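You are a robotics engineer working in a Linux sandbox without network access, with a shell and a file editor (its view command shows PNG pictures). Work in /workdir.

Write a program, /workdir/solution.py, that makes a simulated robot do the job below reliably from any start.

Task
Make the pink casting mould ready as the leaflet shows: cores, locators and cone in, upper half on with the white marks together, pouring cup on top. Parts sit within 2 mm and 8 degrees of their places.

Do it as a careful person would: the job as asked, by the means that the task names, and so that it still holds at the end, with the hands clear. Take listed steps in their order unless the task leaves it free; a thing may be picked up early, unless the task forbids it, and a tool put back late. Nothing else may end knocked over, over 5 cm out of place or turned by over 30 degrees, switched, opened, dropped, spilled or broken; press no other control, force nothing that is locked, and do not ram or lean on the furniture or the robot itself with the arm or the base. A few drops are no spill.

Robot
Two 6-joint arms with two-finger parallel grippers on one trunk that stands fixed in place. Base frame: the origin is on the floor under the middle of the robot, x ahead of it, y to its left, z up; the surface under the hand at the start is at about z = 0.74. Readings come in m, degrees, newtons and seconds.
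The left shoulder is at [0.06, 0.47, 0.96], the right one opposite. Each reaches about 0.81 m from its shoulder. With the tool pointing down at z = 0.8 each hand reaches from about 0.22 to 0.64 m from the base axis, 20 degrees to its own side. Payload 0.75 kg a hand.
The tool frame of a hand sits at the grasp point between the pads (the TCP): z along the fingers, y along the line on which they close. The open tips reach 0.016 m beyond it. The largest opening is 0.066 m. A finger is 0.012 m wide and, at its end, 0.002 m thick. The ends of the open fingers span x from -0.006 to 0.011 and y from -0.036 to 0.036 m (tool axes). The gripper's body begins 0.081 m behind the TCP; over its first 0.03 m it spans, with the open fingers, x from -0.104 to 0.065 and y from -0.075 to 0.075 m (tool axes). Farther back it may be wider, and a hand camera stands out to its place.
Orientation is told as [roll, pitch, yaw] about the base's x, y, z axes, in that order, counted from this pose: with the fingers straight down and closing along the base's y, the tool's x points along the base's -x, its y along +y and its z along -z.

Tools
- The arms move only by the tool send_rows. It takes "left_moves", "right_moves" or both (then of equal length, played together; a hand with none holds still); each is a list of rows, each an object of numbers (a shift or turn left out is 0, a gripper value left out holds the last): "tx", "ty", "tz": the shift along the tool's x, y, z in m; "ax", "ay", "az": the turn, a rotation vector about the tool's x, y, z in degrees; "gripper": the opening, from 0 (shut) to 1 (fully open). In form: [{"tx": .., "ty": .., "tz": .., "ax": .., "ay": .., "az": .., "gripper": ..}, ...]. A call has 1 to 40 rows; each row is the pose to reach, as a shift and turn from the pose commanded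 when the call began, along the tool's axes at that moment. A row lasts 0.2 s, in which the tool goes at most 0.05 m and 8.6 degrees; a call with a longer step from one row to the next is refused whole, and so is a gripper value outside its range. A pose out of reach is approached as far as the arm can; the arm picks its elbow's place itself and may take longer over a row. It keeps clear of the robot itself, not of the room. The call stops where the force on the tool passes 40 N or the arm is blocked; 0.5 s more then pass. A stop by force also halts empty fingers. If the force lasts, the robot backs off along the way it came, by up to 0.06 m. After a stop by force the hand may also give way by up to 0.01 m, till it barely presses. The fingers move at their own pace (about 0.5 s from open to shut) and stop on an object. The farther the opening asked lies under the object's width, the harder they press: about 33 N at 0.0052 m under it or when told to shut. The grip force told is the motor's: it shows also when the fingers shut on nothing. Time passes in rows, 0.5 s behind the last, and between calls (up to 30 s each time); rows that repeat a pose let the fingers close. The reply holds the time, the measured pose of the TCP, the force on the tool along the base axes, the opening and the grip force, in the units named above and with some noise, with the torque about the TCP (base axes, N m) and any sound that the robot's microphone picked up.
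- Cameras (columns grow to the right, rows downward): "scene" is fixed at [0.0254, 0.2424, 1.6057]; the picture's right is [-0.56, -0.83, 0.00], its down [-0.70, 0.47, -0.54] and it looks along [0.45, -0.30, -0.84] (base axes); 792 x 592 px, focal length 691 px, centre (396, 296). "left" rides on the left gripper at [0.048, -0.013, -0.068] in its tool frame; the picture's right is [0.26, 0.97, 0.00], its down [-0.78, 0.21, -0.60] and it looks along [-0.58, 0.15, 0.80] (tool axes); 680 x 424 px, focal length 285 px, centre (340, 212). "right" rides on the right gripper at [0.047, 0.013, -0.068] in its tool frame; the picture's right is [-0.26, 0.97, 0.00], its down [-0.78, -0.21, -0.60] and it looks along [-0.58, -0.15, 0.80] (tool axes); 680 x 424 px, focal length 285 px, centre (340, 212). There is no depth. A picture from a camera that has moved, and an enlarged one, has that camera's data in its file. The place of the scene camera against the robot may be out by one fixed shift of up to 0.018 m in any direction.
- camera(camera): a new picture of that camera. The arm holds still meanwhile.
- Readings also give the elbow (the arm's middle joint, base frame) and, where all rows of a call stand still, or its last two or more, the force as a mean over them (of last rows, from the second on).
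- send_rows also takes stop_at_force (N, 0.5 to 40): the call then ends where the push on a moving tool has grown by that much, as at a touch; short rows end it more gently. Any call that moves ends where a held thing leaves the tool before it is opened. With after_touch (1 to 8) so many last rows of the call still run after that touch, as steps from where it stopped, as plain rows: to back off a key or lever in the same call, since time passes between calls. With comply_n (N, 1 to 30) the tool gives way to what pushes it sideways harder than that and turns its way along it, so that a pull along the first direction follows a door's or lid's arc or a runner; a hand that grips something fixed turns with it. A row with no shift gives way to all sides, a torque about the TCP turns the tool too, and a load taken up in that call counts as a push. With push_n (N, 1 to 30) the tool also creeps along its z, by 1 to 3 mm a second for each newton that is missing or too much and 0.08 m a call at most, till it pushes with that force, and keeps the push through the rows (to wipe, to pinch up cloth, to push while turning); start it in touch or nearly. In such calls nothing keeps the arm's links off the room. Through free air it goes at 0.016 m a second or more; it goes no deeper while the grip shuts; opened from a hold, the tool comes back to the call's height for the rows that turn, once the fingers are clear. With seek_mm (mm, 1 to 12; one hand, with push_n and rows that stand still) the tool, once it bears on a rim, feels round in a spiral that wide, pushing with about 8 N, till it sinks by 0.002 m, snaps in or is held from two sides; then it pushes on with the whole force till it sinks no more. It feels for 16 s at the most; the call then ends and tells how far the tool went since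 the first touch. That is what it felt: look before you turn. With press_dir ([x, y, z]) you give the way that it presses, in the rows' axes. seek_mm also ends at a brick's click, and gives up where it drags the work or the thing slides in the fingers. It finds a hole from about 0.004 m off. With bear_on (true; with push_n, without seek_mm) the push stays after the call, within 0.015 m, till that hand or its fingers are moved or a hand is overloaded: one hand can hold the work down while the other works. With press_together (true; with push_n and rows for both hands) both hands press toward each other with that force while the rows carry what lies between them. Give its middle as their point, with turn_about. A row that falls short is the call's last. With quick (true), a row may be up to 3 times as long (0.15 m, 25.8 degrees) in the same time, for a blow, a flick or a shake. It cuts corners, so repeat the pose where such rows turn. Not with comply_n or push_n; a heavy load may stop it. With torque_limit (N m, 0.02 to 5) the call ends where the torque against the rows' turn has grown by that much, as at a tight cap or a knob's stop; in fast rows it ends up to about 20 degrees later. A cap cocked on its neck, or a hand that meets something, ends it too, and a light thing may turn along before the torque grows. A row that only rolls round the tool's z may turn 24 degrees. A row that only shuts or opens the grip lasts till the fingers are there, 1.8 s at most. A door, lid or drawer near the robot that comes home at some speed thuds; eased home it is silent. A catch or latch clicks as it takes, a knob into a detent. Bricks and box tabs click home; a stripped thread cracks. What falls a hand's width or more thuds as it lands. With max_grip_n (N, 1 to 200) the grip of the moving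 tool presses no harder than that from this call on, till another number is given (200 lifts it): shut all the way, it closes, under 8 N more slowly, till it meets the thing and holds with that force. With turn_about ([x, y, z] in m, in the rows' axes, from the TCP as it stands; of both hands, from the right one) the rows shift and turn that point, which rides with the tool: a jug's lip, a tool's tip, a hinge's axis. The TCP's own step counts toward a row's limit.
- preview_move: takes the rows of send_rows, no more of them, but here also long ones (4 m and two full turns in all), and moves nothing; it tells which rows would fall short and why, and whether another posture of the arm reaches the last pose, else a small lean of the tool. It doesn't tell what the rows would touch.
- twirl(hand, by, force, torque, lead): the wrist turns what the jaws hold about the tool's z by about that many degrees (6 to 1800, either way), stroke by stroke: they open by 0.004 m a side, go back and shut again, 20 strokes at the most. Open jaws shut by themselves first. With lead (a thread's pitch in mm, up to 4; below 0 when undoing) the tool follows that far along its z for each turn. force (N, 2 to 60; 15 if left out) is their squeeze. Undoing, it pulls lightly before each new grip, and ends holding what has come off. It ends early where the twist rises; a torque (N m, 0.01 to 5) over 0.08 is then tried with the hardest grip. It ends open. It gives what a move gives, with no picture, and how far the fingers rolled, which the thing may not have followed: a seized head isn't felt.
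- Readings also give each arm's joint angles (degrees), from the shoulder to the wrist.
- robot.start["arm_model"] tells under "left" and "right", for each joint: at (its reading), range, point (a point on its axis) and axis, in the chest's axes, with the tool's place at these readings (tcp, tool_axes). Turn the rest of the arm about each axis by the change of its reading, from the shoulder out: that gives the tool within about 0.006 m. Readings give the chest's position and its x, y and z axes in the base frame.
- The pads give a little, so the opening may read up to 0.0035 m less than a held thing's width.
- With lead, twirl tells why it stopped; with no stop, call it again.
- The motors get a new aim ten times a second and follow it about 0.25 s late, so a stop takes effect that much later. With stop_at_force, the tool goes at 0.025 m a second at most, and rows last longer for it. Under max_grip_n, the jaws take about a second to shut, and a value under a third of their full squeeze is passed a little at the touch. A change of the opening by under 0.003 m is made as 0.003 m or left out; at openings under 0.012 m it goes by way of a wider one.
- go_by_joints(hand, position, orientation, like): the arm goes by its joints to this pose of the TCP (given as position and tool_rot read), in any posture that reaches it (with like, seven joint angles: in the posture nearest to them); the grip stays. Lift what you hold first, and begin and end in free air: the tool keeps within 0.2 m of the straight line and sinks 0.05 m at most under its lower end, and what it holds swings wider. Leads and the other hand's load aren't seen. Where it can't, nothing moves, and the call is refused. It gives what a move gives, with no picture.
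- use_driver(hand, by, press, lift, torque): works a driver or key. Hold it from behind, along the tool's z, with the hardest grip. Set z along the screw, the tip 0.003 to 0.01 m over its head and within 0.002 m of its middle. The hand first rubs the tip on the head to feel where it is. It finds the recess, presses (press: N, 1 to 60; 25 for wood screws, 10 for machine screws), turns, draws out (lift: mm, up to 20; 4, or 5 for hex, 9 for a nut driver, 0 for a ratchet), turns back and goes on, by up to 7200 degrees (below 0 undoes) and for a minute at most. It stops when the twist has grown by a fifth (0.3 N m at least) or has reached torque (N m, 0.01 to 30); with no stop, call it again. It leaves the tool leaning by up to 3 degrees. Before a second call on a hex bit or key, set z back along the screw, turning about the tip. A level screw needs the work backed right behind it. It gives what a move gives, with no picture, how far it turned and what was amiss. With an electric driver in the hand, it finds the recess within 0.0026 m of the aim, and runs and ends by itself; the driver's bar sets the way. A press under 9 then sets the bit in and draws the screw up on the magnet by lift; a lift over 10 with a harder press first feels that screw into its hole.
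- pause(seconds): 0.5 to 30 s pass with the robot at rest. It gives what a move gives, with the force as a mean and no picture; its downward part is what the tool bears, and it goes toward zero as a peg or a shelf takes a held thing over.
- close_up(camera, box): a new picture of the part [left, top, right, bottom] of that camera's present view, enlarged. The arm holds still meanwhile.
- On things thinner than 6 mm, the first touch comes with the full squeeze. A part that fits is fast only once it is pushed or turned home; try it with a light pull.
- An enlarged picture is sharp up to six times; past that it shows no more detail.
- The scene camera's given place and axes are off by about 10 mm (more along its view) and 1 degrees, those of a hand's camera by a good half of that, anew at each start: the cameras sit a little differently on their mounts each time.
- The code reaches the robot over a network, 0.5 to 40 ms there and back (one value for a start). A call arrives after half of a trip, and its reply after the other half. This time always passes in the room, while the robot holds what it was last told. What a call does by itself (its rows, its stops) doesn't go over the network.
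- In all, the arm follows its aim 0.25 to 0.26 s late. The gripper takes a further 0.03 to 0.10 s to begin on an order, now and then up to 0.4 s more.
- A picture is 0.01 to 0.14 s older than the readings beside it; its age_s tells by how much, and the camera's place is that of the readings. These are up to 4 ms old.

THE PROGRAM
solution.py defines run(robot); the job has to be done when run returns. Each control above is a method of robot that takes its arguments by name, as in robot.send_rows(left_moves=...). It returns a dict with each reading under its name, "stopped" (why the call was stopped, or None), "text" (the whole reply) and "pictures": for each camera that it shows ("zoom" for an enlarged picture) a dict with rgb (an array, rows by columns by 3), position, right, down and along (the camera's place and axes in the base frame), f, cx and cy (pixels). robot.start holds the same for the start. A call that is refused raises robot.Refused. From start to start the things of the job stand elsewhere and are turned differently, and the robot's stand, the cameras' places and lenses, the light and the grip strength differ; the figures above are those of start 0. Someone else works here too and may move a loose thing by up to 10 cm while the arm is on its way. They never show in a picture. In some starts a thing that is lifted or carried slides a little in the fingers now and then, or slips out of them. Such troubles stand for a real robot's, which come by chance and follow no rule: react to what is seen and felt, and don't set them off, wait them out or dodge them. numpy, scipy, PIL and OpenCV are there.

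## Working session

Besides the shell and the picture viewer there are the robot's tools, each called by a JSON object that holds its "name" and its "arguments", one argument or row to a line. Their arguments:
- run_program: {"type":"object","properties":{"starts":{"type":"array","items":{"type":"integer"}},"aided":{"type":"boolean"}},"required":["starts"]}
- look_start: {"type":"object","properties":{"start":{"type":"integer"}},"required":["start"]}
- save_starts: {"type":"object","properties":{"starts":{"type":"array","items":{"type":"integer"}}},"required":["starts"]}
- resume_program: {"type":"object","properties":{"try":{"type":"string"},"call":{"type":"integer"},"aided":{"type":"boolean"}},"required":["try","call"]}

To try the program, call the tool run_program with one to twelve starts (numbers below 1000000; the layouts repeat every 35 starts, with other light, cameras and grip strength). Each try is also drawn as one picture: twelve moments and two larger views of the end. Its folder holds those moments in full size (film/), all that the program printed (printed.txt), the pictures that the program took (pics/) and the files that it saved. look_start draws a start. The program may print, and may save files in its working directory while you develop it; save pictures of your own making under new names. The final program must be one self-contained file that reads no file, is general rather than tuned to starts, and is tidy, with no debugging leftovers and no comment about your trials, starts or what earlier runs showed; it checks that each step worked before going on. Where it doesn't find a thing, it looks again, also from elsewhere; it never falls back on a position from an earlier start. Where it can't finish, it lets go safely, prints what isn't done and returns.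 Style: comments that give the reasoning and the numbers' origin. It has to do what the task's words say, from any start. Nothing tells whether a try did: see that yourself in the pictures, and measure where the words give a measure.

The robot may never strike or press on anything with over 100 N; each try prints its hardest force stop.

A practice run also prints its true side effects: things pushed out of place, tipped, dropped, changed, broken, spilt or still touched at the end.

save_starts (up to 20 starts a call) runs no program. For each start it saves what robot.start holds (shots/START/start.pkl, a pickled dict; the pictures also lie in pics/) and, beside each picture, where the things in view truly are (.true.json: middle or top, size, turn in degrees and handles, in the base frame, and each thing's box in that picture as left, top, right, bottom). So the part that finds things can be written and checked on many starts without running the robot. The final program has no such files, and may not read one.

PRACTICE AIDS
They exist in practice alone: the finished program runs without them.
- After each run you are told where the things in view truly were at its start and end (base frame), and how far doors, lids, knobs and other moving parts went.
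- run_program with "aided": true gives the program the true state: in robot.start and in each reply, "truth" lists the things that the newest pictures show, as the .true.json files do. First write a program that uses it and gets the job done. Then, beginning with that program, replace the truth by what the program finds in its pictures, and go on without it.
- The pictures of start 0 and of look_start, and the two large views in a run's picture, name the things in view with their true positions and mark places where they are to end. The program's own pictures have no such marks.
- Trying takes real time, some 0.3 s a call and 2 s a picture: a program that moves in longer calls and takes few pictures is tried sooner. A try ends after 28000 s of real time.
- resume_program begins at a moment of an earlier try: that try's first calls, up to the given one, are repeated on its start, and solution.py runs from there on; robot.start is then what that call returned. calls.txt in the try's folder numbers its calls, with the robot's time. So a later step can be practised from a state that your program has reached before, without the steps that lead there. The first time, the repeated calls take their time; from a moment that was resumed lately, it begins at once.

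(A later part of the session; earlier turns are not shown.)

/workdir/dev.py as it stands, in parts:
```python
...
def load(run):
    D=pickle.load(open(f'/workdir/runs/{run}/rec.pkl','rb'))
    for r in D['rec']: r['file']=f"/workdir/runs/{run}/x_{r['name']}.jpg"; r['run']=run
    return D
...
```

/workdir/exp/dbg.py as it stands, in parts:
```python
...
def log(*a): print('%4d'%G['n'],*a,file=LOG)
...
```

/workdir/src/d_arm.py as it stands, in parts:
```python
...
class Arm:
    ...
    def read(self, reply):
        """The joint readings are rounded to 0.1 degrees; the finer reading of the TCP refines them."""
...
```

```bash
cd /workdir && cat src/c_vision.py src/c_wparts.py
```

```text
# ---------------------------------------------------------------------------
# Pictures
# ---------------------------------------------------------------------------

def blurred(image, sigma):
    return cv2.GaussianBlur(image, (0, 0), sigma)


def sample(image, pixels, outside=0):
    pixels = np.asarray(pixels, np.float32)
    table = pixels.reshape(len(pixels), -1, 2)
    values = cv2.remap(image, table, None, cv2.INTER_LINEAR, borderValue=[outside] * 4)
    return values.reshape(pixels.shape[:-1] + image.shape[2:])


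def correlation(a, b):
    return ((a - a.mean()) * (b - b.mean())).mean() / (a.std() * b.std() + 1e-9) if len(a) else 0.0


class View:
    """A picture and where it was taken from; the camera's axes are right, down and along."""

    def __init__(self, picture, place):
        self.rgb = picture["rgb"]
        self.focal = picture["f"]
        self.middle = np.array([picture["cx"], picture["cy"]]) - 0.5
        self.place = place
        self.free = np.ones(self.rgb.shape[:2], np.uint8)
        self.edge_maps = {}

    @property
    def eye(self):
        return origin(self.place)

    def pixels(self, points):
        seen = (points - self.eye) @ self.place[:3, :3]
        return seen[..., :2] / np.maximum(seen[..., 2:], 1) * self.focal + self.middle

    def rays(self, pixels):
        slopes = (np.asarray(pixels) - self.middle) / self.focal
        return unit(np.concatenate([slopes, 1 + 0 * slopes[..., :1]], -1) @ self.place[:3, :3].T)

    def on_plane(self, pixels, height):
        rays = self.rays(pixels)
        return self.eye + rays * (height - self.eye[Z]) / np.minimum(rays[..., Z:], -1e-3)

    def scale(self, point):
        """Pixels to the millimetre at that point."""
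        return self.focal / np.maximum((point - self.eye) @ self.place[:3, Z], 1)

    def cover(self, corners, margin=0):
        """Mask of the pixels that the hull of these points covers."""
        mask = np.zeros_like(self.free)
        hull = cv2.convexHull(np.clip(self.pixels(corners), -2e4, 2e4).round().astype(np.int32))
        cv2.fillConvexPoly(mask, hull, 1)
        if margin >= 1:
            cv2.polylines(mask, [hull], True, 1, 2 * int(margin))
        return mask

    def hide(self, corners, margin):
        self.free = self.free & 1 - self.cover(corners, margin)

    def from_within(self, frame):
        """The same view with its place given in that frame."""
        view = copy.copy(self)
        view.place = inverse(frame) @ self.place
        return view

    def shows(self, points):
        return sample(self.free, self.pixels(points)) > 0

    def normals(self, points, spans):
        """Normals and lengths of small pieces of edge in the picture."""
        along = self.pixels(points + spans / 2) - self.pixels(points - spans / 2)
        return unit(np.stack([along[:, 1], -along[:, 0]], -1)), length(along)

    def slopes(self, points, normals, pivot):
        """How far each point goes along its normal for a nudge about the pivot, in pixels."""
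        seen = (points - self.eye) @ self.place[:3, :3]
        inward = -(normals * seen[:, :2]).sum(1) / seen[:, 2]
        pull = (np.c_[normals, inward] * self.focal / seen[:, 2:]) @ self.place[:3, :3].T
        return np.c_[pull, np.radians(np.cross(points - pivot, pull))]

    def edges(self, width):
        """Edge direction as a double-angle vector, of about the same size for faint and strong
        edges, since polished steel mirrors the wood and hardly stands out from it."""
        if 0 not in self.edge_maps:
            shades = np.log(blurred(self.rgb.astype(np.float32), 1.1) + 20)
            down, right = np.gradient(shades, axis=(0, 1))
            xx, yy, xy = (right * right).sum(2), (down * down).sum(2), (right * down).sum(2)
            around = blurred(xx + yy, 2.5) + 0.012**2
            self.edge_maps[0] = np.dstack([xx - yy, 2 * xy]) / around[..., None] / 2
        if width not in self.edge_maps:
            self.edge_maps[width] = blurred(self.edge_maps[0], width) * np.hypot(1, width / 1.2)
        return self.edge_maps[width]


# ---------------------------------------------------------------------------
# Fitting a solid to the edges in pictures
# ---------------------------------------------------------------------------

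TRIALS = np.random.default_rng(0).normal(size=(400, 6))


def edge_tables(solid, frame, views, pivot, reach):
    """For the outline's points: the edge strength along their normals, how a nudge moves
    them along that table, and their weights. `reach` is the search's width in mm."""
    tables, slopes, weights = [], [], []
    for view in views:
        points, spans = solid.outline(carry(inverse(frame), view.eye[None])[0])
        points, spans = carry(frame, points), spans @ frame[:3, :3].T
        shown = view.shows(points) if len(points) else []
        if np.sum(shown) < 5:
            continue
        points, spans = points[shown], spans[shown]
        normals, sizes = view.normals(points, spans)
        scale = view.scale(pivot)
        pitch = max(reach * scale / 20, 0.3)
        line = view.pixels(points)[:, None] + np.arange(-20, 21)[:, None] * pitch * normals[:, None]
        width = 0 if pitch < 0.8 else 2 ** int(np.log2(pitch * 1.5))
        doubled = np.c_[normals[:, 0]**2 - normals[:, 1]**2, 2 * normals[:, 0] * normals[:, 1]]
        tables.append((sample(view.edges(width), line) * doubled[:, None]).sum(-1).clip(-0.2, 1))
        slopes.append(view.slopes(points, normals, pivot) / pitch)
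        weights.append(sizes / scale)
    if not tables:
        return None
    return np.concatenate(tables), np.concatenate(slopes), np.concatenate(weights)


def fit_solid(solid, frame, views, freedom, rounds=5, shrink=0.5, caution=0.005):
    """Move the frame till the outline lies on edges; gives the frame and the share that does.

    Each row of `freedom` is a nudge, about the solid's middle, by which the frame may be off.
    Many nudges are tried at once, and the search then narrows around the best of them. Using up
    a row costs `caution` of the score, so the frame stays put in ways that the views don't show.
    """
    middle = shift_to(solid.corners.mean(0))
    pose, spread, score = frame @ middle, np.asarray(freedom, float), 0.0
    size = length(solid.corners - origin(middle)).max()
    in_rows, gone = np.linalg.pinv(spread), np.zeros(6)
    for _ in range(rounds):
        reach = 2.5 * length(np.sqrt((spread**2).sum(0)) * np.repeat([0.7, size / 100], 3))
        found = edge_tables(solid, pose @ inverse(middle), views, origin(pose), reach)
        if found is None:
            return frame, 0.0
        tables, slopes, weights = found
        starts = np.arange(len(tables)) * 41
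        best, width = np.zeros(6), spread
        for _ in range(3):
            steps = np.vstack([best, best + TRIALS[:, :len(width)] @ width])
            places = (steps @ slopes.T + 20.5).clip(0, 40).astype(int) + starts
            scores = tables.ravel()[places] @ weights / weights.sum()
            order = np.argsort(caution * length((gone + steps) @ in_rows)**2 - scores)
            best, score = steps[order[0]], scores[order[0]]
            rivals = steps[order[:12]] - best
            _, sizes, axes = np.linalg.svd(np.vstack([rivals, width]) / 4, False)
            width = (sizes[:, None] * axes)[:len(spread)]
        pose, spread, gone = nudged(pose, best), spread * shrink, gone + best
    return pose @ inverse(middle), score


# ---------------------------------------------------------------------------
# The lower half. Its frame lies in the middle of its top, with x towards the
# white mark. Its engraving gives the camera's place to about 0.1 mm.
# ---------------------------------------------------------------------------

WHITE_MARK = np.array([[77, -8, 0], [77, 8, 0], [89.5, 0, 0.0]])
RIM, RECESS, RAY = range(3)


def engraving():
    """Dark discs (middle, radius) and grooves (start, end, width, kind) in the top."""
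    discs, grooves, middle = [(np.zeros(3), 20.0)], [], np.zeros(3)
    for holes, radius in ((ROUND_HOLES, 11.1), (DROP_HOLES, 9.6), (LOCATOR_HOLES, 7.3)):
        discs += [(out * level(bearing), radius) for out, bearing in holes]
    for out, bearing in ROUND_HOLES + DROP_HOLES:
        grooves.append((middle, out * level(bearing), 3.7, RECESS))
    for out, bearing in DROP_HOLES:
        for angle in np.linspace(-140, 140, 19):
            start, reach = out * level(bearing), 19.5 + 4 * np.cos(np.radians(angle))
            grooves.append((start, start + reach * level(bearing + angle), 2.0, RAY))
    return discs, grooves


def engraved_depth(points):
    """How far inside the engraving these points lie; below zero outside it."""
    discs, grooves = engraving()
    depths = [radius - length(points - middle) for middle, radius in discs]
    for start, end, width, _ in grooves:
        share = ((points - start) @ (end - start) / length(end - start)**2).clip(0, 1)
        depths.append(width / 2 - length(points - start - share[..., None] * (end - start)))
    return np.max(depths, 0)


def engraving_edges():
    """Points on the edges, their normals towards the brighter side, and their kinds."""
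    discs, grooves = engraving()
    circle = level(np.arange(0, 360, 3.0))
    edges = [(MOULD_RADIUS * way, -way, RIM) for way in circle]
    for middle, radius in discs:
        circle = level(np.linspace(0, 360, int(2.4 * radius), endpoint=False))
        edges += [(middle + radius * way, way, RECESS) for way in circle if radius != 9.6]
    for start, end, width, kind in grooves:
        way = unit(end - start)
        for out in (13, length(end - start) - 1.5) if kind == RAY else np.arange(23, 44, 4.5):
            for normal in level(heading(way) + np.array([-90, 90])):
                edges.append((start + out * way + width / 2 * normal, normal, kind))
    points, normals, kinds = map(np.array, zip(*edges))
    open_side = engraved_depth(points + 0.8 * normals) < -0.3
    return points[open_side], normals[open_side], kinds[open_side]


def flat_grid(half, pitch):
    steps = np.arange(-half, half + pitch / 2, pitch)
    return np.stack([*np.meshgrid(steps, steps), np.zeros((len(steps),) * 2)], -1)


ENGRAVING_EDGES = engraving_edges()
DISC_PICTURE = (MOULD_RADIUS + 0.5 - length(flat_grid(100, 1))).clip(0, 1).astype(np.float32)
ENGRAVING_PICTURE = (engraved_depth(flat_grid(100, 1)) + 0.5).clip(0, 1).astype(np.float32)


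def pinkness(rgb):
    """Above zero on the mould: more red over green than wood or brass has."""
    shades = np.log(rgb.astype(np.float32) + 6)
    red, yellow = shades[..., 0] - shades[..., 1], shades[..., 1] - shades[..., 2]
    return np.minimum(red - 0.3, red - yellow - 0.08)


def from_above(view, frame, half, pitch):
    """The frame's x-y plane as seen from above, and where the picture shows it."""
    pixels = view.pixels(carry(frame, flat_grid(half, pitch)))
    return sample(blurred(view.rgb, 0.7), pixels), sample(view.free, pixels) > 0


def match_engraving(view, frame, span, turns):
    """The best place and turn of the engraving near the frame, to a millimetre or two."""
    image, shown = from_above(view, frame, 100 + span, 1)
    pink = (pinkness(image) > 0) & (image[..., 0] > 25) & shown
    red = image[..., 0].astype(np.float32) * pink
    bright = cv2.dilate(cv2.blur(red, (3, 3)), np.ones((31, 31), np.uint8))
    dark = ((bright - red) / (bright + 1) / 0.4).clip(0, 1) * pink
    other = ~pink & shown & (image[..., 0] > 90)
    outline = cv2.matchTemplate((1.0 * pink - other).astype(np.float32), DISC_PICTURE - 0.5,
                                cv2.TM_CCORR)
    pattern = blurred((dark - 0.25 * pink).astype(np.float32), 1.5)
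    matches = []
    for turn in turns:
        template = cv2.warpAffine(ENGRAVING_PICTURE - 0.25 * DISC_PICTURE,
                                  cv2.getRotationMatrix2D((100, 100), -float(turn), 1), (201, 201))
        scores = cv2.matchTemplate(pattern, template, cv2.TM_CCORR) + outline / 6
        _, score, _, (column, row) = cv2.minMaxLoc(scores)
        matches.append((score, column - span, row - span, turn))
    _, x, y, turn = max(matches)
    return frame @ shift(x, y) @ about(Z, float(turn))


def track_engraving(view, frame, reaches=(5, 4, 3, 1.5, 0.8, 0.6)):
    """The lower half's frame and its covariance from the edges near a guess, or None."""
    image = blurred(view.rgb, 0.6).astype(np.float32)
    shade, pink = image[..., 0] - 0.5 * image[..., 1], pinkness(image)
    along = np.linspace(-1, 1, 25)
    for reach in reaches:
        # The rays stand 3 mm apart, so they join in only once the guess is close.
        marks, outward, kinds = ENGRAVING_EDGES
        used = ((kinds != RAY) | (reach < 1)) & view.shows(carry(frame, marks))
        if used.sum() < 40:
            return None
        marks, outward, kinds = marks[used], outward[used] @ frame[:3, :3].T, kinds[used]
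        points = carry(frame, marks)
        pixels = view.pixels(points)
        normals, _ = view.normals(points, np.cross(frame[:3, Z], outward))
        scales = ((view.pixels(points + 0.1 * outward) - pixels) * normals).sum(1) * 10
        normals, scales = normals * np.sign(scales)[:, None], abs(scales)
        half = np.maximum(scales * reach, 1.5)
        line = pixels[:, None] + (half[:, None] * along)[..., None] * normals[:, None]
        ahead = 0.75 * normals[:, None]
        high, low = sample(shade, line + ahead), sample(shade, line - ahead)
        on_pink = ((sample(pink, line + 2 * ahead) > 0) & (sample(view.free, line) > 0)
                   & ((sample(pink, line - 2 * ahead) > 0) | (kinds == RIM)[:, None]))
        rise = high - low
        rows, peak = np.arange(len(rise)), (rise * on_pink * (1 - 0.3 * along**2)).argmax(1)
        peak = peak.clip(1, 23)
        before, top, after = (rise[rows, peak + step] for step in (-1, 0, 1))
        between = (0.5 * (before - after) / np.minimum(before - 2 * top + after, -1e-6)).clip(-1, 1)
        found = (on_pink[rows, peak] & (top >= np.maximum(before, after))
                 & (top > 0.04 * (high + low + 10)[rows, peak]) & ((kinds != RAY) | (scales > 0.9)))
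        if found.sum() < 30:
            return None
        targets = (pixels + (half * (along[peak] + between / 12))[:, None] * normals)[found]
        for _ in range(4):
            points = carry(frame, marks[found])
            misses = ((view.pixels(points) - targets) * normals[found]).sum(1)
            slopes = view.slopes(points, normals[found], origin(frame))
            weighted = slopes.T / (1 + (misses / (0.2 * half[found]))**2)
            certainty = weighted @ slopes + np.diag([1e-3] * 3 + [1e-2] * 3)
            frame = nudged(frame, -np.linalg.solve(certainty, weighted @ misses))
    close = (abs(misses) < np.maximum(0.6, 0.25 * scales[found])).sum()
    if close < max(40, 0.25 * (used.sum() - ((kinds == RAY) & (scales <= 0.9)).sum())):
        return None
    return frame, np.linalg.inv(certainty)


def mark_evidence(view, frame):
    """How well the white mark and the locator holes, which break the symmetry, fit the frame."""
    spots = [out * level(bearing) for out, bearing in LOCATOR_HOLES] + [WHITE_MARK.mean(0)]
    points = carry(frame, np.array(spots))
    beside = carry(frame, np.array([carry(about(Z, 11.0), spot[None])[0] for spot in spots]))
    green = blurred(view.rgb[..., 1], 1).astype(np.float32) + 6
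    ratio = np.log(sample(green, view.pixels(points), 1) / sample(green, view.pixels(beside), 1))
    return ((ratio * [-1, -1, -1, 1] / 0.4).clip(-1, 1) - 0.5) @ (view.shows(points) * 1.0)


def pink_discs(view):
    """Middles of the two places in the picture that look most like a mould half."""
    table = shift(450, -50, MOULD_TOP)
    image, shown = from_above(view, table, 500, 4)
    pink = (pinkness(image) > 0) & (image[..., 0] > 25) & shown
    disc = cv2.resize(DISC_PICTURE, (51, 51), interpolation=cv2.INTER_AREA)
    votes = cv2.filter2D((pink - 0.7 * (shown & ~pink)).astype(np.float32), -1, disc / disc.sum())
    middles = []
    for _ in range(2):
        _, share, _, (column, row) = cv2.minMaxLoc(votes)
        if share > 0.25:
            middles.append(origin(table) + [4 * column - 500, 4 * row - 500, 0])
        cv2.circle(votes, (column, row), 35, 0, -1)
    return middles


def find_lower_half(view):
    """The lower half's frame and covariance, wherever in the picture it is, or None."""
    for middle in pink_discs(view):
        found = track_engraving(view, match_engraving(view, shift_to(middle), 30, range(0, 90, 5)))
        if found:
            quarters = [found[0] @ about(Z, 90.0 * quarter) for quarter in range(4)]
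            evidence = [mark_evidence(view, frame) for frame in quarters]
            if np.diff(sorted(evidence))[-1] > 0.6:
                return track_engraving(view, quarters[np.argmax(evidence)], (1.5, 0.8, 0.6))
    return None


# ---------------------------------------------------------------------------
# Recognising a part from close by
# ---------------------------------------------------------------------------

UNSEEN, WOOD, PINK, BRASS, DARK, GREY, WHITE, OTHER = range(8)
# Log brightness, log red over green and log green over blue of the bench's wood.
USUAL_WOOD = np.array([4.75, 0.18, 0.35])


def colours(view):
    """The colour class of each pixel, taken relative to the wood, which cancels a colour cast."""
    rgb = blurred(view.rgb.astype(np.float32), 0.8)
    red, green, blue = np.moveaxis(np.log(rgb + 6), -1, 0)
    tones = np.dstack([green, red - green, green - blue])
    woody = (abs(tones - USUAL_WOOD) < [0.8, 0.1, 0.15]).all(-1) & (view.free > 0)
    wood = np.median(tones[woody], 0) if woody.mean() > 0.03 else USUAL_WOOD
    light, redder, yellower = np.moveaxis(tones - wood, -1, 0)
    neutral = (abs(redder + 0.13) < 0.13) & (abs(yellower + 0.3) < 0.18)
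    classes = {UNSEEN: view.free == 0, PINK: pinkness(rgb) > 0,
               BRASS: (yellower > 0.25) & (redder > -0.12), DARK: light < -1.2 + 0.5 * neutral,
               GREY: neutral & (light < 0), WHITE: neutral,
               WOOD: (abs(redder) < 0.11) & (abs(yellower) < 0.25)}
    return np.select(list(classes.values()), list(classes), OTHER).astype(np.uint8)


def shrunk(mask, pixels):
    return cv2.distanceTransform(mask.astype(np.uint8), cv2.DIST_L2, 5) > pixels


def grown(mask, pixels):
    return ~shrunk(~mask, pixels)


def opened(mask, pixels):
    """The mask without what is thinner than twice that."""
    return grown(shrunk(mask, pixels), pixels)


class Patch:
    """The patch of brass, steel or black nearest to a point; its area is 0 if there is none."""

    def __init__(self, view, point):
        labels, scale, self.view, self.area = colours(view), view.scale(point), view, 0.0
        pixel, nearest = view.pixels(point), 22 * scale
        near = view.cover(point[None], 44 * scale) > 0
        for family in ([BRASS], [DARK, GREY, WHITE]):
            mask = opened(np.isin(labels, family) & near, 1.2 * scale).astype(np.uint8)
            count, numbers, stats, middles = cv2.connectedComponentsWithStats(mask)
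            for number in range(1, count):
                area = stats[number, cv2.CC_STAT_AREA] / scale**2
                distance = length(middles[number] - pixel) - 0.25 * np.sqrt(area) * scale
                if area > 35 and distance < nearest:
                    nearest, self.area, self.mask = distance, area, numbers == number
                    self.sight = view, view.rays(middles[number])
        if self.area:
            self.shares = np.bincount(labels[self.mask], minlength=8) / self.mask.sum()

    def kinds(self):
        """What it may be. The limits are wide, as polished sides take on the wood's colour."""
        dark = self.shares[DARK]
        if self.shares[BRASS]:
            return [DROP]
        fitting = {LOCATOR: self.area < 450 and dark > 0.15, ROUND: self.area < 450 and dark < 0.5,
                   CONE: 150 < self.area < 900 and dark < 0.5, CUP: self.area > 600}
        return [kind for kind in fitting if fitting[kind]]

    def share_inside(self, kind, frame):
        corners = carry(frame, kind.solid.corners)
        return self.view.cover(corners, self.view.scale(origin(frame)))[self.mask].mean()


def meeting_point(sights, point):
    """Where these (view, ray) pairs meet; along a single ray it stays near the point."""
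    across = [np.eye(3) - np.outer(ray, ray) for _, ray in sights]
    pull = sum(part @ (view.eye - point) for part, (view, _) in zip(across, sights))
    return point + np.linalg.solve(sum(across) + 0.01 * np.eye(3), pull)


def guesses(kind, point):
    """Frames for each way in which such a part may stand, lean or lie, with its top at the point."""
    for tip, spin in [*kind.rests, (35, 0)]:
        yaws = np.arange(0, 180 if kind.two_ended and tip == 90 else 360, 22.5)
        for yaw in yaws if tip % 180 or kind.keyed else [0.0]:
            frame = kind.resting(np.zeros(3), yaw, tip, spin)
            corners = carry(frame, kind.solid.corners)
            top = corners[corners[:, Z] > (0 if kind is DROP else 0.55) * corners[:, Z].max() - 1]
            yield shift_to(point - (top.min(0) + top.max(0)) / 2) @ frame


def recognise(patches, point):
    """The kind, frame and score of the part that explains these patches best."""
    views = [patch.view for patch in patches]
    point = meeting_point([patch.sight for patch in patches], point)

    def fit(kind, frame, *search):
        frame, score = fit_solid(kind.solid, frame, views, *search)
        score *= np.mean([patch.share_inside(kind, frame) for patch in patches])
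        # Leaning on something is rarer than resting, which decides between like outlines.
        return kind, frame, score * (1 if kind.rest_of(frame) is not None else 0.9)

    best = (None, None, 0.0)
    for kind in {kind for patch in patches for kind in patch.kinds()}:
        wide = 5 if kind is CUP else 2.5
        fits = [fit(kind, frame, np.diag([wide, wide, wide, 6, 6, 6]), 2)
                for frame in guesses(kind, point)]
        for _, frame, _ in sorted(fits, key=lambda found: -found[2])[:6]:
            found = fit(kind, frame, np.diag([1, 1, 1, 5, 5, 5.0]), 6, 0.6)
            best = max(best, found, key=lambda found: found[2])
    return best


def spread_of(sideways, height, tilt, turn=0.0):
    """A freedom for fit_solid along and about the base's axes."""
    sizes = np.array([sideways, sideways, height, tilt, tilt, turn], float)
    return np.diag(sizes)[sizes > 0]


def turned_to_mark(views, frame):
    """The upper half's frame turned so that its x points at the white mark; None if not seen."""
    flat = flat_grid(90, 0.5)
    band = (length(flat) > 72) & (length(flat) < MOULD_RADIUS - 1.5)
    for view in views:
        image, shown = from_above(view, frame @ shift(z=MOULD_THICKNESS), 90, 0.5)
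        green = image[..., 1].astype(float)
        if not (band & shown).any():
            continue
        white = band & shown & (pinkness(image) < -0.1) & (green > 1.3 * np.median(green[band & shown]))
        # The mark is a triangle of 100 mm2, that is 400 of these cells.
        if 200 < white.sum() < 700:
            middle = np.median(flat[white], 0)
            near = band & (length(flat - middle) < 12)
            if shown[near].all() and white[near].sum() > 200:
                return frame @ about(Z, heading(flat[white & near].mean(0)))
    return None


def neck_pixel(view):
    """The steel ring on the upper half's neck, which shows as a hole of 1500 mm2 in the pink."""
    pink = (pinkness(blurred(view.rgb, 1)) > 0).astype(np.uint8)
    outlines, family = cv2.findContours(pink, cv2.RETR_CCOMP, cv2.CHAIN_APPROX_NONE)
    for number, outline in enumerate(outlines):
        if family[0, number, 3] >= 0 and len(outline) > 20:
            flat = view.on_plane(outline[:, 0], MOULD_TOP + 30)[:, :2].astype(np.float32)
            area, radius = cv2.contourArea(flat), cv2.minEnclosingCircle(flat)[1]
            if 950 < area < 2300 and area > 0.65 * np.pi * radius**2:
                return outline[:, 0].mean(0)
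    return None


def upper_half_under(views, neck):
    """The frame and score of the upper half whose neck ends at this point; it may lie aslant."""
    turns = [np.eye(4)] + [about(Z, yaw) @ about(Y, tilt) @ about(Z, -yaw)
                           for yaw, tilt in zip(*grid(np.arange(0, 360, 45.0), [7.0, 14.0]))]
    fits = [fit_solid(UPPER.solid, shift_to(neck) @ turn @ shift(z=-UPPER.height), views,
                      spread_of(2, 2, 2), 3) for turn in turns]
    frame, _ = max(fits, key=lambda fit: fit[1])
    return fit_solid(UPPER.solid, frame, views, spread_of(1, 1.5, 1), 5, 0.6)
```

```bash
cd /workdir && cat exp/dbg.py && ls runs/019_start15 && grep -v TEXT runs/019_start15/log.txt | head -120
```

```text
import pickle, time, traceback, functools
np.set_printoptions(precision=1,suppress=True,linewidth=200)
REC=[]; MOVES=[]; G=dict(n=0,truth=[],off=np.zeros(3)); LOG=open('log.txt','w',buffering=1)
KN={'drop core':DROP,'round core':ROUND,'domed locator':LOCATOR,'spreader cone':CONE,'upper mould half':UPPER,'pouring cup':CUP}
def log(*a): print('%4d'%G['n'],*a,file=LOG)
def say(*a):
    log(*a); G['said']=G.get('said',0)+1
    if G['said']<8 or a[0].startswith(('END','Trace','OUT')): print(G['n'],' '.join(map(str,a))[:(900 if a[0].startswith('Trace') else 90)])
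BUDGET=1100
class OutOfCalls(Exception): pass
class Spy:
    def __init__(s,r): s.r=r; s.start=r.start; s.Refused=r.Refused
    def __getattr__(s,n):
        f=getattr(s.r,n)
        def g(**k):
            try: r=f(**k)
            except s.r.Refused as e: say('REFUSED',n,e); raise
            G['n']+=1
            if G['n']>BUDGET: raise OutOfCalls()
            if r.get('stopped'): (log if 'seek_mm' in k else say)('STOPPED',n,r['stopped'])
            extra=[l for l in r.get('text','').split('\n') if n in('send_rows','go_by_joints') and not l.startswith(('clock','left_','right_','chest','left joints allow','right joints allow')) and 'stops so far' not in l]
            if extra: log('TEXT',extra)
            if 'truth' in r and r.get('pictures'): G['truth']=r['truth']
            return r
        return g
def wrap(owner,name):
    def deco(f):
        old=getattr(owner,name) if owner else globals()[name]
        def new(*a,**k): return f(old,*a,**k)
        setattr(owner,name,new) if owner else globals().__setitem__(name,new)
    return deco
def true_of(part):
    T=[t for t in G['truth'] if KN.get(t['name']) is part.kind]
    for t in G['truth']:
        if t['name']=='lower mould half' and 'offset' not in G and G['job'].scene.bench.board is not None: G['offset']=origin(G['job'].scene.mould)-np.array(t['centre'])*1000-[0,0,10]
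    if not T: return ''
    t=min(T,key=lambda t:length(np.array(t['centre'])*1000-part.middle))
    return 'TRUE %s t%s'%(np.array(t['centre'])*1000+G.get('offset',0)-part.middle,t['tilt'])
def desc(p): return '%s %s lean %.0f'%(p.kind.name,p.middle.round(),lean(p.frame))
@wrap(Arm,'picture')
def _(old,s,*a):
    v=old(s,*a); n=G['n']; cv2.imwrite(f'x_{n}.jpg',v.rgb[...,::-1],[cv2.IMWRITE_JPEG_QUALITY,95,cv2.IMWRITE_JPEG_SAMPLING_FACTOR,cv2.IMWRITE_JPEG_SAMPLING_FACTOR_444])
    REC.append(dict(name=n,f=v.focal,cx=v.middle[0]+.5,cy=v.middle[1]+.5,place=v.place,hand=s.hand,gap=s.gap,side=s.side,angles=s.angles,truth=G['truth'],fits=[],mould=s.calibration.mould())); v.rec=REC[-1]; return v
@wrap(Arm,'follow')
def _(old,s,path,*a,**k):
    b=s.angles; old(s,path,*a,**k); MOVES.append(dict(n=G['n'],side=s.side,before=b,goal=path[-1],aim=s.aim,got=s.angles,way=s.way,load=s.load,force=s.reply[s.side+'_wrist_force'],free=k.get('free',True)))
@wrap(Arm,'restate_aim')
def _(old,s): (say if G['n']>2 and not G.get('seeking') else log)('restate',s.side,s.aim-s.angles); old(s)
@wrap(Arm,'find_mount')
def _(old,s): r=old(s); log('mount',s.side,'%.2f'%r[0],step_between(usual_mount(s.side),r[1])); return r
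@wrap(Calibration,'learn')
def _(old,s,side,angles,m,sp):
    e=step_between(s.mould(),m); r=old(s,side,angles,m,sp); (log if r else say)('  learn',side,e,r); return r
@wrap(Scene,'sight_mould')
def _(old,s,a,v):
    r=old(s,a,v); v.rec['seen']=r if r is None else inverse(v.place)@r
    if r is None: log('  mould not seen')
    return r
@wrap(Scene,'survey')
def _(old,s,p,*a):
    log('survey',len(p),a); old(s,p,*a); m={k.name:s.missing(k) for k in LEAFLET_ORDER if s.missing(k)}; (say if m else log)('missing',m)
    if 'scene' not in G: G['scene']=1; pickle.dump((s.calibration.state,s.bench.fixed.astype(np.float16),np.packbits(s.bench.bare),s.bench.board,[(p.kind.name,p.frame) for p in s.loose]),open('scene.pkl','wb'))
@wrap(Scene,'examine')
def _(old,s,p): log('examine',p); old(s,p)
@wrap(None,'recognise')
def _(old,P,p):
    r=old(P,p); log('  recognise',r[0] and desc(Part(*r[:2])),'%.2f'%r[2],r[0] and true_of(Part(*r[:2])))
    for q in P:
        if r[0]: q.view.rec['fits'].append((r[0].name,inverse(q.view.place)@r[1]))
    return r
@wrap(None,'fit_solid')
def _(old,solid,frame,views,*a):
    r=old(solid,frame,views,*a); G.setdefault('fits',[]).append((r,frame,views)); del G['fits'][:-3]; return r
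def note_fit(kind,frame,view): view.rec['fits'].append((kind.name,inverse(view.place)@frame))
@wrap(Scene,'confirm')
def _(old,s,a,p):
    r=old(s,a,p); (f,sc),_,V=G['fits'][-1]; note_fit(p.kind,f,V[0]); (log if r else say)('  confirm',p.kind.name,'%.2f'%sc,r is not None,step_between(p.frame,f),true_of(Part(p.kind,f))); return r
@wrap(Scene,'lose')
def _(old,s,p): (log if p.kind in(UPPER,CUP) else say)('LOSE',desc(p)); old(s,p)
@wrap(Job,'pick')
def _(old,s,p,h):
    log('PICK',desc(p),s.arm.side,'tilt %.0f'%(180-lean(h)),'camdown' if h[2,0]<0 else 'camup','roll %.0f'%np.degrees(np.arcsin(h[2,1])),'width %.1f'%s.width,'PINCH' if s.stages is None else ''); old(s,p,h); log('  gap',s.arm.gap)
@wrap(Job,'see_held')
def _(old,s,*a):
    b=s.held; r=old(s,*a); m=shift_to(b.kind.middle); note_fit(b.kind,s.arm.hand@s.held.frame,G['fits'][-1][2][0])
    log('  held %.2f %.2f %.2f'%tuple(x[0][1] for x in G['fits'][-3:]),step_between(b.frame@m,s.held.frame@m),'gap %.1f'%s.arm.gap,true_of(s.held.carried_by(s.arm.hand))); return r
@wrap(Job,'gripping')
def _(old,s):
    r=old(s)
    if not r: say('NO GRIP gap %.1f'%s.arm.gap)
    return r
@wrap(Job,'can_put')
def _(old,s,g):
    r=old(s,g)
    if not r: say('CANNOT PUT')
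    return r
@wrap(Arm,'seek')
def _(old,s):
    a=s.hand; t=s.reply['clock']; G['seeking']=1; G['tries']+=.1; old(s); G['seeking']=0; log('  seek',step_between(a,s.hand),'dt %.0f'%(s.reply['clock']-t))
@wrap(Job,'lift')
def _(old,s,f):
    a=s.arm.hand; n=G['n']; tq=gravity_torques(s.arm.side,s.arm.angles,s.arm.load)[1]; old(s,f)
    if s.arm.load or G['n']-n>1: log('  lift tq %.1f'%tq,step_between(a,s.arm.hand),G['n']-n)
@wrap(Job,'carry_over')
def _(old,s,g,h):
    old(s,g,h); log('  carried',step_between(s.hand_for(g,h),s.arm.hand),'tq %.1f'%gravity_torques(s.arm.side,s.arm.angles,s.arm.load)[1])
@wrap(Arm,'swing_in')
def _(old,s,foot,mouth):
    n=G['n']; a=carry(s.hand,foot[None])[0]-mouth; old(s,foot,mouth); log('  swing from',a,'calls',G['n']-n,'to',carry(s.hand,foot[None])[0]-mouth+[0,0,ENTRIES[G['job'].held.kind]-.5])
@wrap(Job,'enter')
def _(old,s,g):
    G['tries']+=1; b=s.held; r=old(s,g); T=true_of(s.held.carried_by(s.arm.hand))
    log('  down',r,step_between(g,s.arm.hand@b.frame)[:3],step_between(g,s.arm.hand@s.held.frame),s.arm.reply[s.arm.side+'_wrist_force'],T); return r
@wrap(None,'upper_half_under')
def _(old,V,neck):
    f,sc=old(V,neck); log('  upper',origin(f),'lean %.1f score %.2f'%(lean(f),sc),true_of(Part(UPPER,f)))
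    for v in V: note_fit(UPPER,f,v)
    return f,sc
@wrap(Scene,'sight_closed_mould')
def _(old,s,v):
    m=s.mould; r=old(s,v); (f,sc)=max((x[0] for x in G['fits'][-2:] if x[2][0] is v),key=lambda x:x[1]); log('  closed %.2f'%sc,step_between(m,f)[:3]); note_fit(UPPER,f,v); return r
@wrap(Scene,'inspect')
def _(old,s): log('inspect'); G['insp']=1; r=old(s); G['insp']=0; log('inspected',r,len(s.seated)); return r
@wrap(Job,'set_down')
def _(old,s,g): log('SET DOWN',desc(Part(s.held.kind,g)),'tilt %.0f'%(180-lean(s.hand_for(g,0)))); r=old(s,g); log('  at',step_between(g,r.frame)); return r
@wrap(Job,'set_aside')
def _(old,s): say('ASIDE',s.held.kind.name); return old(s)
@wrap(Job,'insert')
def _(old,s,seat):
    h=s.hand_for(s.scene.mould@seat,0); log('INSERT',s.held.kind.name,origin(seat),'tilt %.0f'%(180-lean(h)),'camdown' if h[2,0]<0 else 'camup'); G['tries']=0; k=s.held.kind; old(s,seat); G.setdefault('all',[]).append(k.name[0]+'%g'%G['tries'])
@wrap(Arm,'settle')
def _(old,s,h,*a): e=step_between(h,s.hand); n=G['n']; old(s,h,*a); log('  settle',e[:3],'->',step_between(h,s.hand),G['n']-n)
@wrap(None,'is_seated')
def _(old,p,V):
    r=old(p,V); (a,_,_),(b,_,_)=G['fits'][-2:]
    for v in V: note_fit(p.kind,a[0],v)
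    (log if r or G.get('insp') else say)('  seated',p.kind.name,r,'%.2f %.2f'%(a[1],b[1]),'%.1f %.1f'%(p.misfit(a[0]),p.misfit(b[0])),true_of(p.carried_by(G['job'].scene.mould))); return r
@wrap(Job,'__init__')
def _(old,s,r): G['job']=s; old(s,r)
@wrap(None,'run')
def _(old,robot):
    t=time.time(); c=time.process_time()
    try: old(Spy(robot))
    except OutOfCalls: say('OUT OF CALLS')
    except Exception: say(traceback.format_exc())
    pickle.dump(dict(rec=REC,moves=MOVES),open('rec.pkl','wb'))
    say('END %.0fs cpu %.0fs pics %d'%(time.time()-t,time.process_time()-c,len(REC)),*G.get('all',[]))
calls.txt
film
film.png
log.txt
pics
printed.txt
rec.pkl
scene.pkl
solution.py
x_100.jpg
x_102.jpg
x_105.jpg
x_107.jpg
x_110.jpg
x_112.jpg
x_115.jpg
x_117.jpg
x_12.jpg
x_120.jpg
x_122.jpg
x_125.jpg
x_129.jpg
x_132.jpg
x_136.jpg
x_139.jpg
x_14.jpg
x_144.jpg
x_158.jpg
x_16.jpg
x_160.jpg
x_162.jpg
x_168.jpg
x_170.jpg
x_177.jpg
x_182.jpg
x_185.jpg
x_187.jpg
x_188.jpg
x_19.jpg
x_191.jpg
x_195.jpg
x_199.jpg
x_205.jpg
x_207.jpg
x_209.jpg
x_210.jpg
x_217.jpg
x_221.jpg
x_225.jpg
x_23.jpg
x_232.jpg
x_234.jpg
x_236.jpg
x_237.jpg
x_243.jpg
x_247.jpg
x_250.jpg
x_255.jpg
x_258.jpg
x_26.jpg
x_260.jpg
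x_261.jpg
x_269.jpg
x_273.jpg
x_276.jpg
x_287.jpg
x_290.jpg
x_292.jpg
x_3.jpg
x_30.jpg
x_300.jpg
x_303.jpg
x_305.jpg
x_317.jpg
x_320.jpg
x_322.jpg
x_327.jpg
x_329.jpg
x_33.jpg
x_338.jpg
x_343.jpg
x_352.jpg
x_355.jpg
x_359.jpg
x_36.jpg
x_365.jpg
x_367.jpg
x_376.jpg
x_38.jpg
x_381.jpg
x_383.jpg
x_392.jpg
x_4.jpg
x_40.jpg
x_401.jpg
x_404.jpg
x_406.jpg
x_407.jpg
x_417.jpg
x_419.jpg
x_42.jpg
x_420.jpg
x_422.jpg
x_424.jpg
x_433.jpg
x_44.jpg
x_440.jpg
x_442.jpg
x_444.jpg
x_445.jpg
x_452.jpg
x_456.jpg
x_458.jpg
x_46.jpg
x_467.jpg
x_469.jpg
x_471.jpg
x_472.jpg
x_477.jpg
x_48.jpg
x_481.jpg
x_486.jpg
x_491.jpg
x_493.jpg
x_495.jpg
x_496.jpg
x_501.jpg
x_505.jpg
x_509.jpg
x_515.jpg
x_518.jpg
x_520.jpg
x_521.jpg
x_527.jpg
x_531.jpg
x_533.jpg
x_538.jpg
x_541.jpg
x_543.jpg
x_544.jpg
x_55.jpg
x_550.jpg
x_554.jpg
x_556.jpg
x_563.jpg
x_565.jpg
x_567.jpg
x_568.jpg
x_57.jpg
x_572.jpg
x_576.jpg
x_578.jpg
x_586.jpg
x_589.jpg
x_59.jpg
x_591.jpg
x_592.jpg
x_601.jpg
x_605.jpg
x_608.jpg
x_61.jpg
x_613.jpg
x_616.jpg
x_618.jpg
x_619.jpg
x_629.jpg
x_63.jpg
x_633.jpg
x_635.jpg
x_637.jpg
x_641.jpg
x_644.jpg
x_646.jpg
x_65.jpg
x_655.jpg
x_657.jpg
x_659.jpg
x_660.jpg
x_67.jpg
x_670.jpg
x_674.jpg
x_676.jpg
x_679.jpg
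x_681.jpg
x_684.jpg
x_686.jpg
x_692.jpg
x_694.jpg
x_696.jpg
x_697.jpg
x_7.jpg
x_70.jpg
x_706.jpg
x_710.jpg
x_712.jpg
x_714.jpg
x_716.jpg
x_72.jpg
x_721.jpg
x_725.jpg
x_734.jpg
x_739.jpg
x_742.jpg
x_746.jpg
x_75.jpg
x_753.jpg
x_756.jpg
x_758.jpg
x_759.jpg
x_767.jpg
x_772.jpg
x_775.jpg
x_78.jpg
x_81.jpg
x_83.jpg
x_86.jpg
x_88.jpg
x_9.jpg
x_91.jpg
x_93.jpg
x_95.jpg
x_97.jpg
   0 restate right [0. 0. 0. 0. 0. 0.]
   1 restate left [0. 0. 0. 0. 0. 0.]
   3 mount right 0.92 [  8.5   0.1 -10.8  -0.1  -0.1   0.3]
   4 mount left 0.98 [ 0.7 -1.1 -2.7  0.1 -0.2  0.2]
   7   learn right [ 0.   0.   3.5  1.6 -1.4  0. ] True
   9   learn right [-1.7 -2.3 -0.2  0.1  0.  -0. ] True
  12   learn right [-0.7  0.2 -1.2 -0.   0.6  0.2] True
  14   learn right [-0.1 -1.5 -0.7  0.  -0.1  0. ] True
  16   learn right [-0.2 -0.1 -0.1 -0.3 -0.1  0. ] True
  19   learn right [ 0.1  0.2 -0.2  0.  -0.1 -0. ] True
  23   learn left [15.   6.6 -0.4  0.5 -1.3  7.1] True
  26   learn left [-0.   1.6 -1.6  0.3  0.9 -0. ] True
  30   learn left [ 0.1 -0.5  0.5 -0.1  0.   0. ] True
  33   learn left [ 0.3 -0.6 -0.3 -0.2 -0.1 -0. ] True
  36   learn left [-0.3  0.5 -0.6 -0.1 -0.1  0.1] True
  36 survey 12 ()
  46   learn left [-0.1  0.1  0.6 -0.  -0.   0. ] True
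  57   learn right [ 0.2  0.2  0.4 -0.1  0.  -0. ] True
  59   learn right [-0.1 -0.7 -0.   0.1 -0.1  0. ] True
  70   upper [ 314.4 -260.   753. ] lean 0.4 score 0.79 TRUE [ 0.6 -0.5 -1. ] t0
  70 examine [270. -76. 762.]
  75   recognise drop core [270. -78. 750.] lean 1 0.74 TRUE [-2.2 -1.   0.6] t0
  75 examine [328. 110. 762.]
  81   recognise drop core [327. 110. 763.] lean 1 0.62 TRUE [ 0.4 -1.   0.4] t0
  81 examine [378. 110. 762.]
  86   recognise locator [378. 110. 762.] lean 1 0.78 TRUE [-1.1 -0.2 -0.1] t0
  86 examine [294. 158. 762.]
  91   recognise locator [294. 158. 762.] lean 1 0.85 TRUE [-1.6 -1.2  0. ] t0
  91 examine [350. 202. 762.]
  95   recognise drop core [349. 202. 763.] lean 1 0.77 TRUE [-0.9  1.   0.1] t0
  95 examine [446. 206. 762.]
 100   recognise locator [445. 205. 762.] lean 0 0.78 TRUE [-2.3  0.4 -0.3] t0
 100 examine [474. 234. 762.]
 105   recognise pouring cup [477. 253. 775.] lean 1 0.59 TRUE [-2.4  1.  -0.3] t0
 105 examine [428. 270. 762.]
 110   recognise round core [428. 269. 763.] lean 1 0.78 TRUE [-2.6  0.2  0. ] t0
 110 examine [316. 216. 762.]
 115   recognise round core [317. 216. 763.] lean 1 0.66 TRUE [-1.8 -1.  -0. ] t0
 115 examine [274. 100. 762.]
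 120   recognise drop core [270.  94. 747.] lean 89 0.85 TRUE [-0.6 -3.8 -1.5] t90
 120 examine [550. -12. 762.]
 125   recognise cone [558. -11. 751.] lean 137 0.78 TRUE [-0.7  1.3 -0.7] t137
 125 examine [534. -54. 762.]
 132   recognise round core [535. -55. 751.] lean 1 0.66 TRUE [0.1 0.4 0.1] t0
 132 examine [780. 108. 762.]
 134 examine [430. 106. 762.]
 139   recognise round core [430. 109. 763.] lean 1 0.69 TRUE [-1.3  0.2 -0.1] t0
 139 missing {}
 139 PICK cone [558. -11. 750.] lean 137 right tilt 31 camdown roll -0 width 28.3 PINCH
 144   confirm cone 0.81 True [-0.3  0.5 -0.2 -0.   0.   1.1] TRUE [-0.4  0.6  0. ] t137
 147   settle [ 1.1 -1.   1.5] -> [0.3 0.5 0.3 0.3 0.3 0. ] 1
 149   gap 24.8
 149 ASIDE cone
 151   carried [ 1.6  0.6 -1.   0.2  0.2 -0.2] tq 5.7
 151 SET DOWN cone [ 320. -130.  762.] lean 137 tilt 31
 156   at [ 0.6 -1.9 -0.  -0.3  0.2 -0.1]
 156 LOSE cone [ 321. -132.  762.] lean 137
 156 examine [ 320.5 -131.9  762.2]
 160   recognise cone [ 318. -131.  762.] lean 138 0.68 TRUE [0.5 0.3 0.2] t137
 160 PICK cone [ 318. -131.  762.] lean 137 right tilt 22 camup roll -0 width 26.0 
 162   confirm cone 0.81 True [-0.2  0.5  0.   0.  -0.  -0.7] TRUE [ 0.8 -0.1 -0.2] t137
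 165   settle [-1.6 -0.3 -0.3] -> [-0.4  0.1 -0.4 -0.2  0.1 -0.2] 1
 167   gap 24.6
 168   held 0.92 0.92 0.92 [ 0.4 -0.   0.1  0.1  0.1  0.1] gap 24.6 TRUE [ 0.5 -0.3  0.1] t137
 169   carried [-1.1 -2.3 -1.6 -0.3  0.4 -0.2] tq 7.7
 170   held 0.84 0.84 0.83 [ 0.   0.  -0.  -0.   0.1 -0.1] gap 24.6 TRUE [0.1 0.6 0.6] t90
 170 SET DOWN cone [ 490. -190.  765.] lean 90 tilt 25
 175   at [ 1.2  0.6 -0.   0.2 -0.3  0.2]
 175 PICK cone [ 491. -189.  765.] lean 90 right tilt 45 camup roll -0 width 26.0 
 177   confirm cone 0.67 True [-0.4  0.   0.4  0.  -0.  -0.1] TRUE [ 0.2 -0.3 -0.4] t90
 179   settle [ 0.  -0.9  1. ] -> [ 0.  -0.9  1.  -0.1  0.1  0.1] 0
 181   gap 24.6
 182   held 0.79 0.79 0.79 [ 0.2  0.  -0.4 -0.3  0.6  0.3] gap 24.6 TRUE [ 0.1 -0.1 -0.5] t90
 182 INSERT cone [ 0.  0. -6.] tilt 46 camdown
 184   carried [ 0.5 -2.1 -2.  -0.2  0.3  0. ] tq 7.8
 185   learn right [ 0.2 -0.6 -1.1 -0.  -0.1  0. ] True
 187   held 0.79 0.79 0.78 [-0.  -0.   0.   0.  -0.1 -0. ] gap 24.6 TRUE [0.  0.1 0.5] t1
 188   learn right [ 0.3 -0.3 -0.1 -0.  -0.2  0.1] True
 190   swing from [0.7 1.6 5.1] calls 2 to [-0.7 -0.2  1.1]
 191   held 0.75 0.75 0.67 [-0.1  0.   0.  -0.  -0.3  0. ] gap 24.6 TRUE [ 0.4  0.6 -0.1] t1
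 191   down True [-0.7 -0.2  1.1] [-0.5 -0.2  1.2 -0.3 -0.2 -0.1] [-1.4, 0.2, 2.2] TRUE [ 0.4  0.6 -0.1] t1
 195   learn right [ 0.3  0.2  0.1  0.  -0.1  0. ] True
 195   seated cone True 0.88 0.89 0.3 1.0 TRUE [-0.1  0.3  0. ] t0
 195 PICK drop core [270. -78. 751.] lean 0 right tilt 0 camdown roll 0 width 12.7 
 199   confirm drop core 0.78 True [-0.1 -0.2  0.4 -0.   0.   0.8] TRUE [-2.1 -0.8 -0.4] t0
 202   settle [-1.7 -0.7 -0.9] -> [-0.4 -0.7 -0.7 -0.1  0.3 -0.1] 1
 204   gap 11.5
 205   held 0.84 0.84 0.64 [-0.   0.  -0.6 -0.5  0.3  0.3] gap 11.5 TRUE [-3.  -0.2 -1.6] t1
 205 INSERT drop core [-36.8  36.8 -10. ] tilt 1 camdown
 206   carried [-0.9 -1.  -2.4 -0.1  0.1  0.1] tq 8.2
 207   learn right [-0.   0.3  0.5  0.  -0.1 -0.1] True
 209   held 0.81 0.81 0.81 [ 0.1  0.   0.1 -0.5  0.2 -0.9] gap 11.5 TRUE [-2.   2.6 -0.9] t0
 210   learn right [ 0.1  0.2  0.4  0.  -0.  -0.1] True
 213   swing from [1.3 1.4 3.9] calls 3 to [-0.4  0.6  8.8]
 215 STOPPED send_rows stopped in row 2 (right hand): it sank and bears again, or is held from two sides; the commanded pose is now the measured one
 215 restate right [-0.  -0.4 -0.5  0.1  0.   0.1]
 216   seek [ 0.7 -0.6 -8.6 -0.1 -0.2 -0. ] dt 8
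 217   held 0.74 0.74 0.73 [ 0.1  0.  -0.4 -0.  -0.7 -0.4] gap 11.5 TRUE [-2.1  1.9 -0.9] t1
 217   down True [0.3 0.  0.3] [ 0.3  0.   0.6 -0.4  0.9  1.3] [-1.7, -1.9, 4.3] TRUE [-2.1  1.9 -0.9] t1
 221   learn right [ 0.3  0.4  0.5 -0.  -0.   0.1] True
 221   seated drop core True 0.42 0.43 0.3 2.1 TRUE [-1.7  2.1  0. ] t0
 221 PICK drop core [327. 110. 763.] lean 0 left tilt 0 camdown roll 0 width 12.7 
 225   confirm drop core 0.75 True [-0.  -0.2  0.4 -0.  -0.  -1.4] TRUE [ 0.4 -0.9 -0.4] t0
 229   settle [ 1.5 -1.8  2.8] -> [-0.5  0.2 -0.7 -0.   0.  -0.4] 2
 231   gap 11.5
 232   held 0.62 0.63 0.62 [ 0.5 -0.3  0.2 -0.3  1.  -0.5] gap 11.5 TRUE [0.8 0.  0.1] t0
 232 INSERT drop core [ 36.8 -36.8 -10. ] tilt 1 camdown
 233   carried [ 1.1  0.  -0.6 -0.1  0.3 -0.3] tq 8.1
 234   learn left [ 0.2  0.5 -0.5  0.1  0.2  0.1] True
 236   held 0.55 0.55 0.55 [-0.1  0.1  0.3  0.1  0.4 -0.2] gap 11.5 TRUE [ 0.4 -1.3 -0.6] t1
 237   learn left [0.3 0.1 0.6 0.  0.  0.1] True
 241   swing from [ 1.7 -2.7  5.5] calls 4 to [ 0.5 -0.3  7. ]
 243   held 0.59 0.59 0.54 [-0.  -0.1  0.1  0.1 -0.1  1.3] gap 11.5 TRUE [ 0.5 -1.3  0.1] t1
 243   down True [ 0.6 -0.6 -0.4] [ 0.6 -0.5 -0.5  0.  -0.4 -1. ] [-1.6, 1.2, 3.2] TRUE [ 0.5 -1.3  0.1] t1
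 247   learn left [-0.2  0.  -0.3 -0.   0.1  0. ] True
 247   seated drop core True 0.48 0.48 0.2 1.6 TRUE [ 1.1 -1.8  0. ] t0
 247 PICK drop core [349. 202. 763.] lean 0 left tilt 10 camup roll -0 width 12.7 
 250   confirm drop core 0.66 True [ 0.9 -1.  -0.1  0.  -0.   1.3] TRUE [-1.7  2.   0.1] t0
 252   settle [0.  0.8 0.4] -> [ 0.   0.8  0.4  0.1  0.2 -0.4] 0
 254   gap 11.5
```

```bash
cd /workdir && cat > exp/fin.py <<'EOF'
"""The true state of the inserts in the last picture before the upper half is picked."""
import sys,glob,pickle,re,numpy as np
for d in sorted(glob.glob('/workdir/runs/%s*'%sys.argv[1])):
    try: R=pickle.load(open(d+'/rec.pkl','rb'))['rec']
    except Exception as e: print(d,e); continue
    last={}
    L=open(d+'/log.txt').read().split('\n')
    ns=[int(l.split()[0]) for l in L if 'inspected True 12' in l]
    if not ns: print(d,'none'); continue
    n=ns[-1]
    recs=[r for r in R if r['name']<=n][-3:]
    out=[]
    for r in recs[::-1]:
        T=r['truth']; lo=[t for t in T if t['name']=='lower mould half']
        if not lo: continue
        c=np.array(lo[0]['centre'])*1000
        ins=[t for t in T if t['name'] in('drop core','round core','domed locator','spreader cone')]
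        if len(ins)>len(out): out=[(t['name'][:4],round(float(np.linalg.norm((np.array(t['centre'])*1000-c)[:2])),1),round(t['centre'][2]*1000),t['tilt']) for t in ins]
    nom={'drop':(None,773),'roun':(56,773),'dome':(77,776),'spre':(0,778)}
    print(d.split('/')[-1],len(out),[o for o in out if o[3]%180>1 and o[3]%180<179 or o[2]!=nom[o[0]][1]])
EOF
./py exp/fin.py 018; ./py exp/fin.py 019
```

```text
018_start10 12 []
018_start13 12 []
018_start14 12 []
018_start15 12 []
018_start17 12 [('dome', 78.4, 777, 11)]
/workdir/runs/018_start19 none
018_start21 12 []
018_start22 12 []
018_start24 12 []
018_start25 12 []
018_start26 12 []
018_start27 12 []
019_start15 12 []
019_start17 12 []
019_start19 12 []
019_start2 12 []
019_start28 12 []
019_start29 12 []
019_start30 12 []
019_start32 12 []
019_start33 12 []
019_start34 12 []
```

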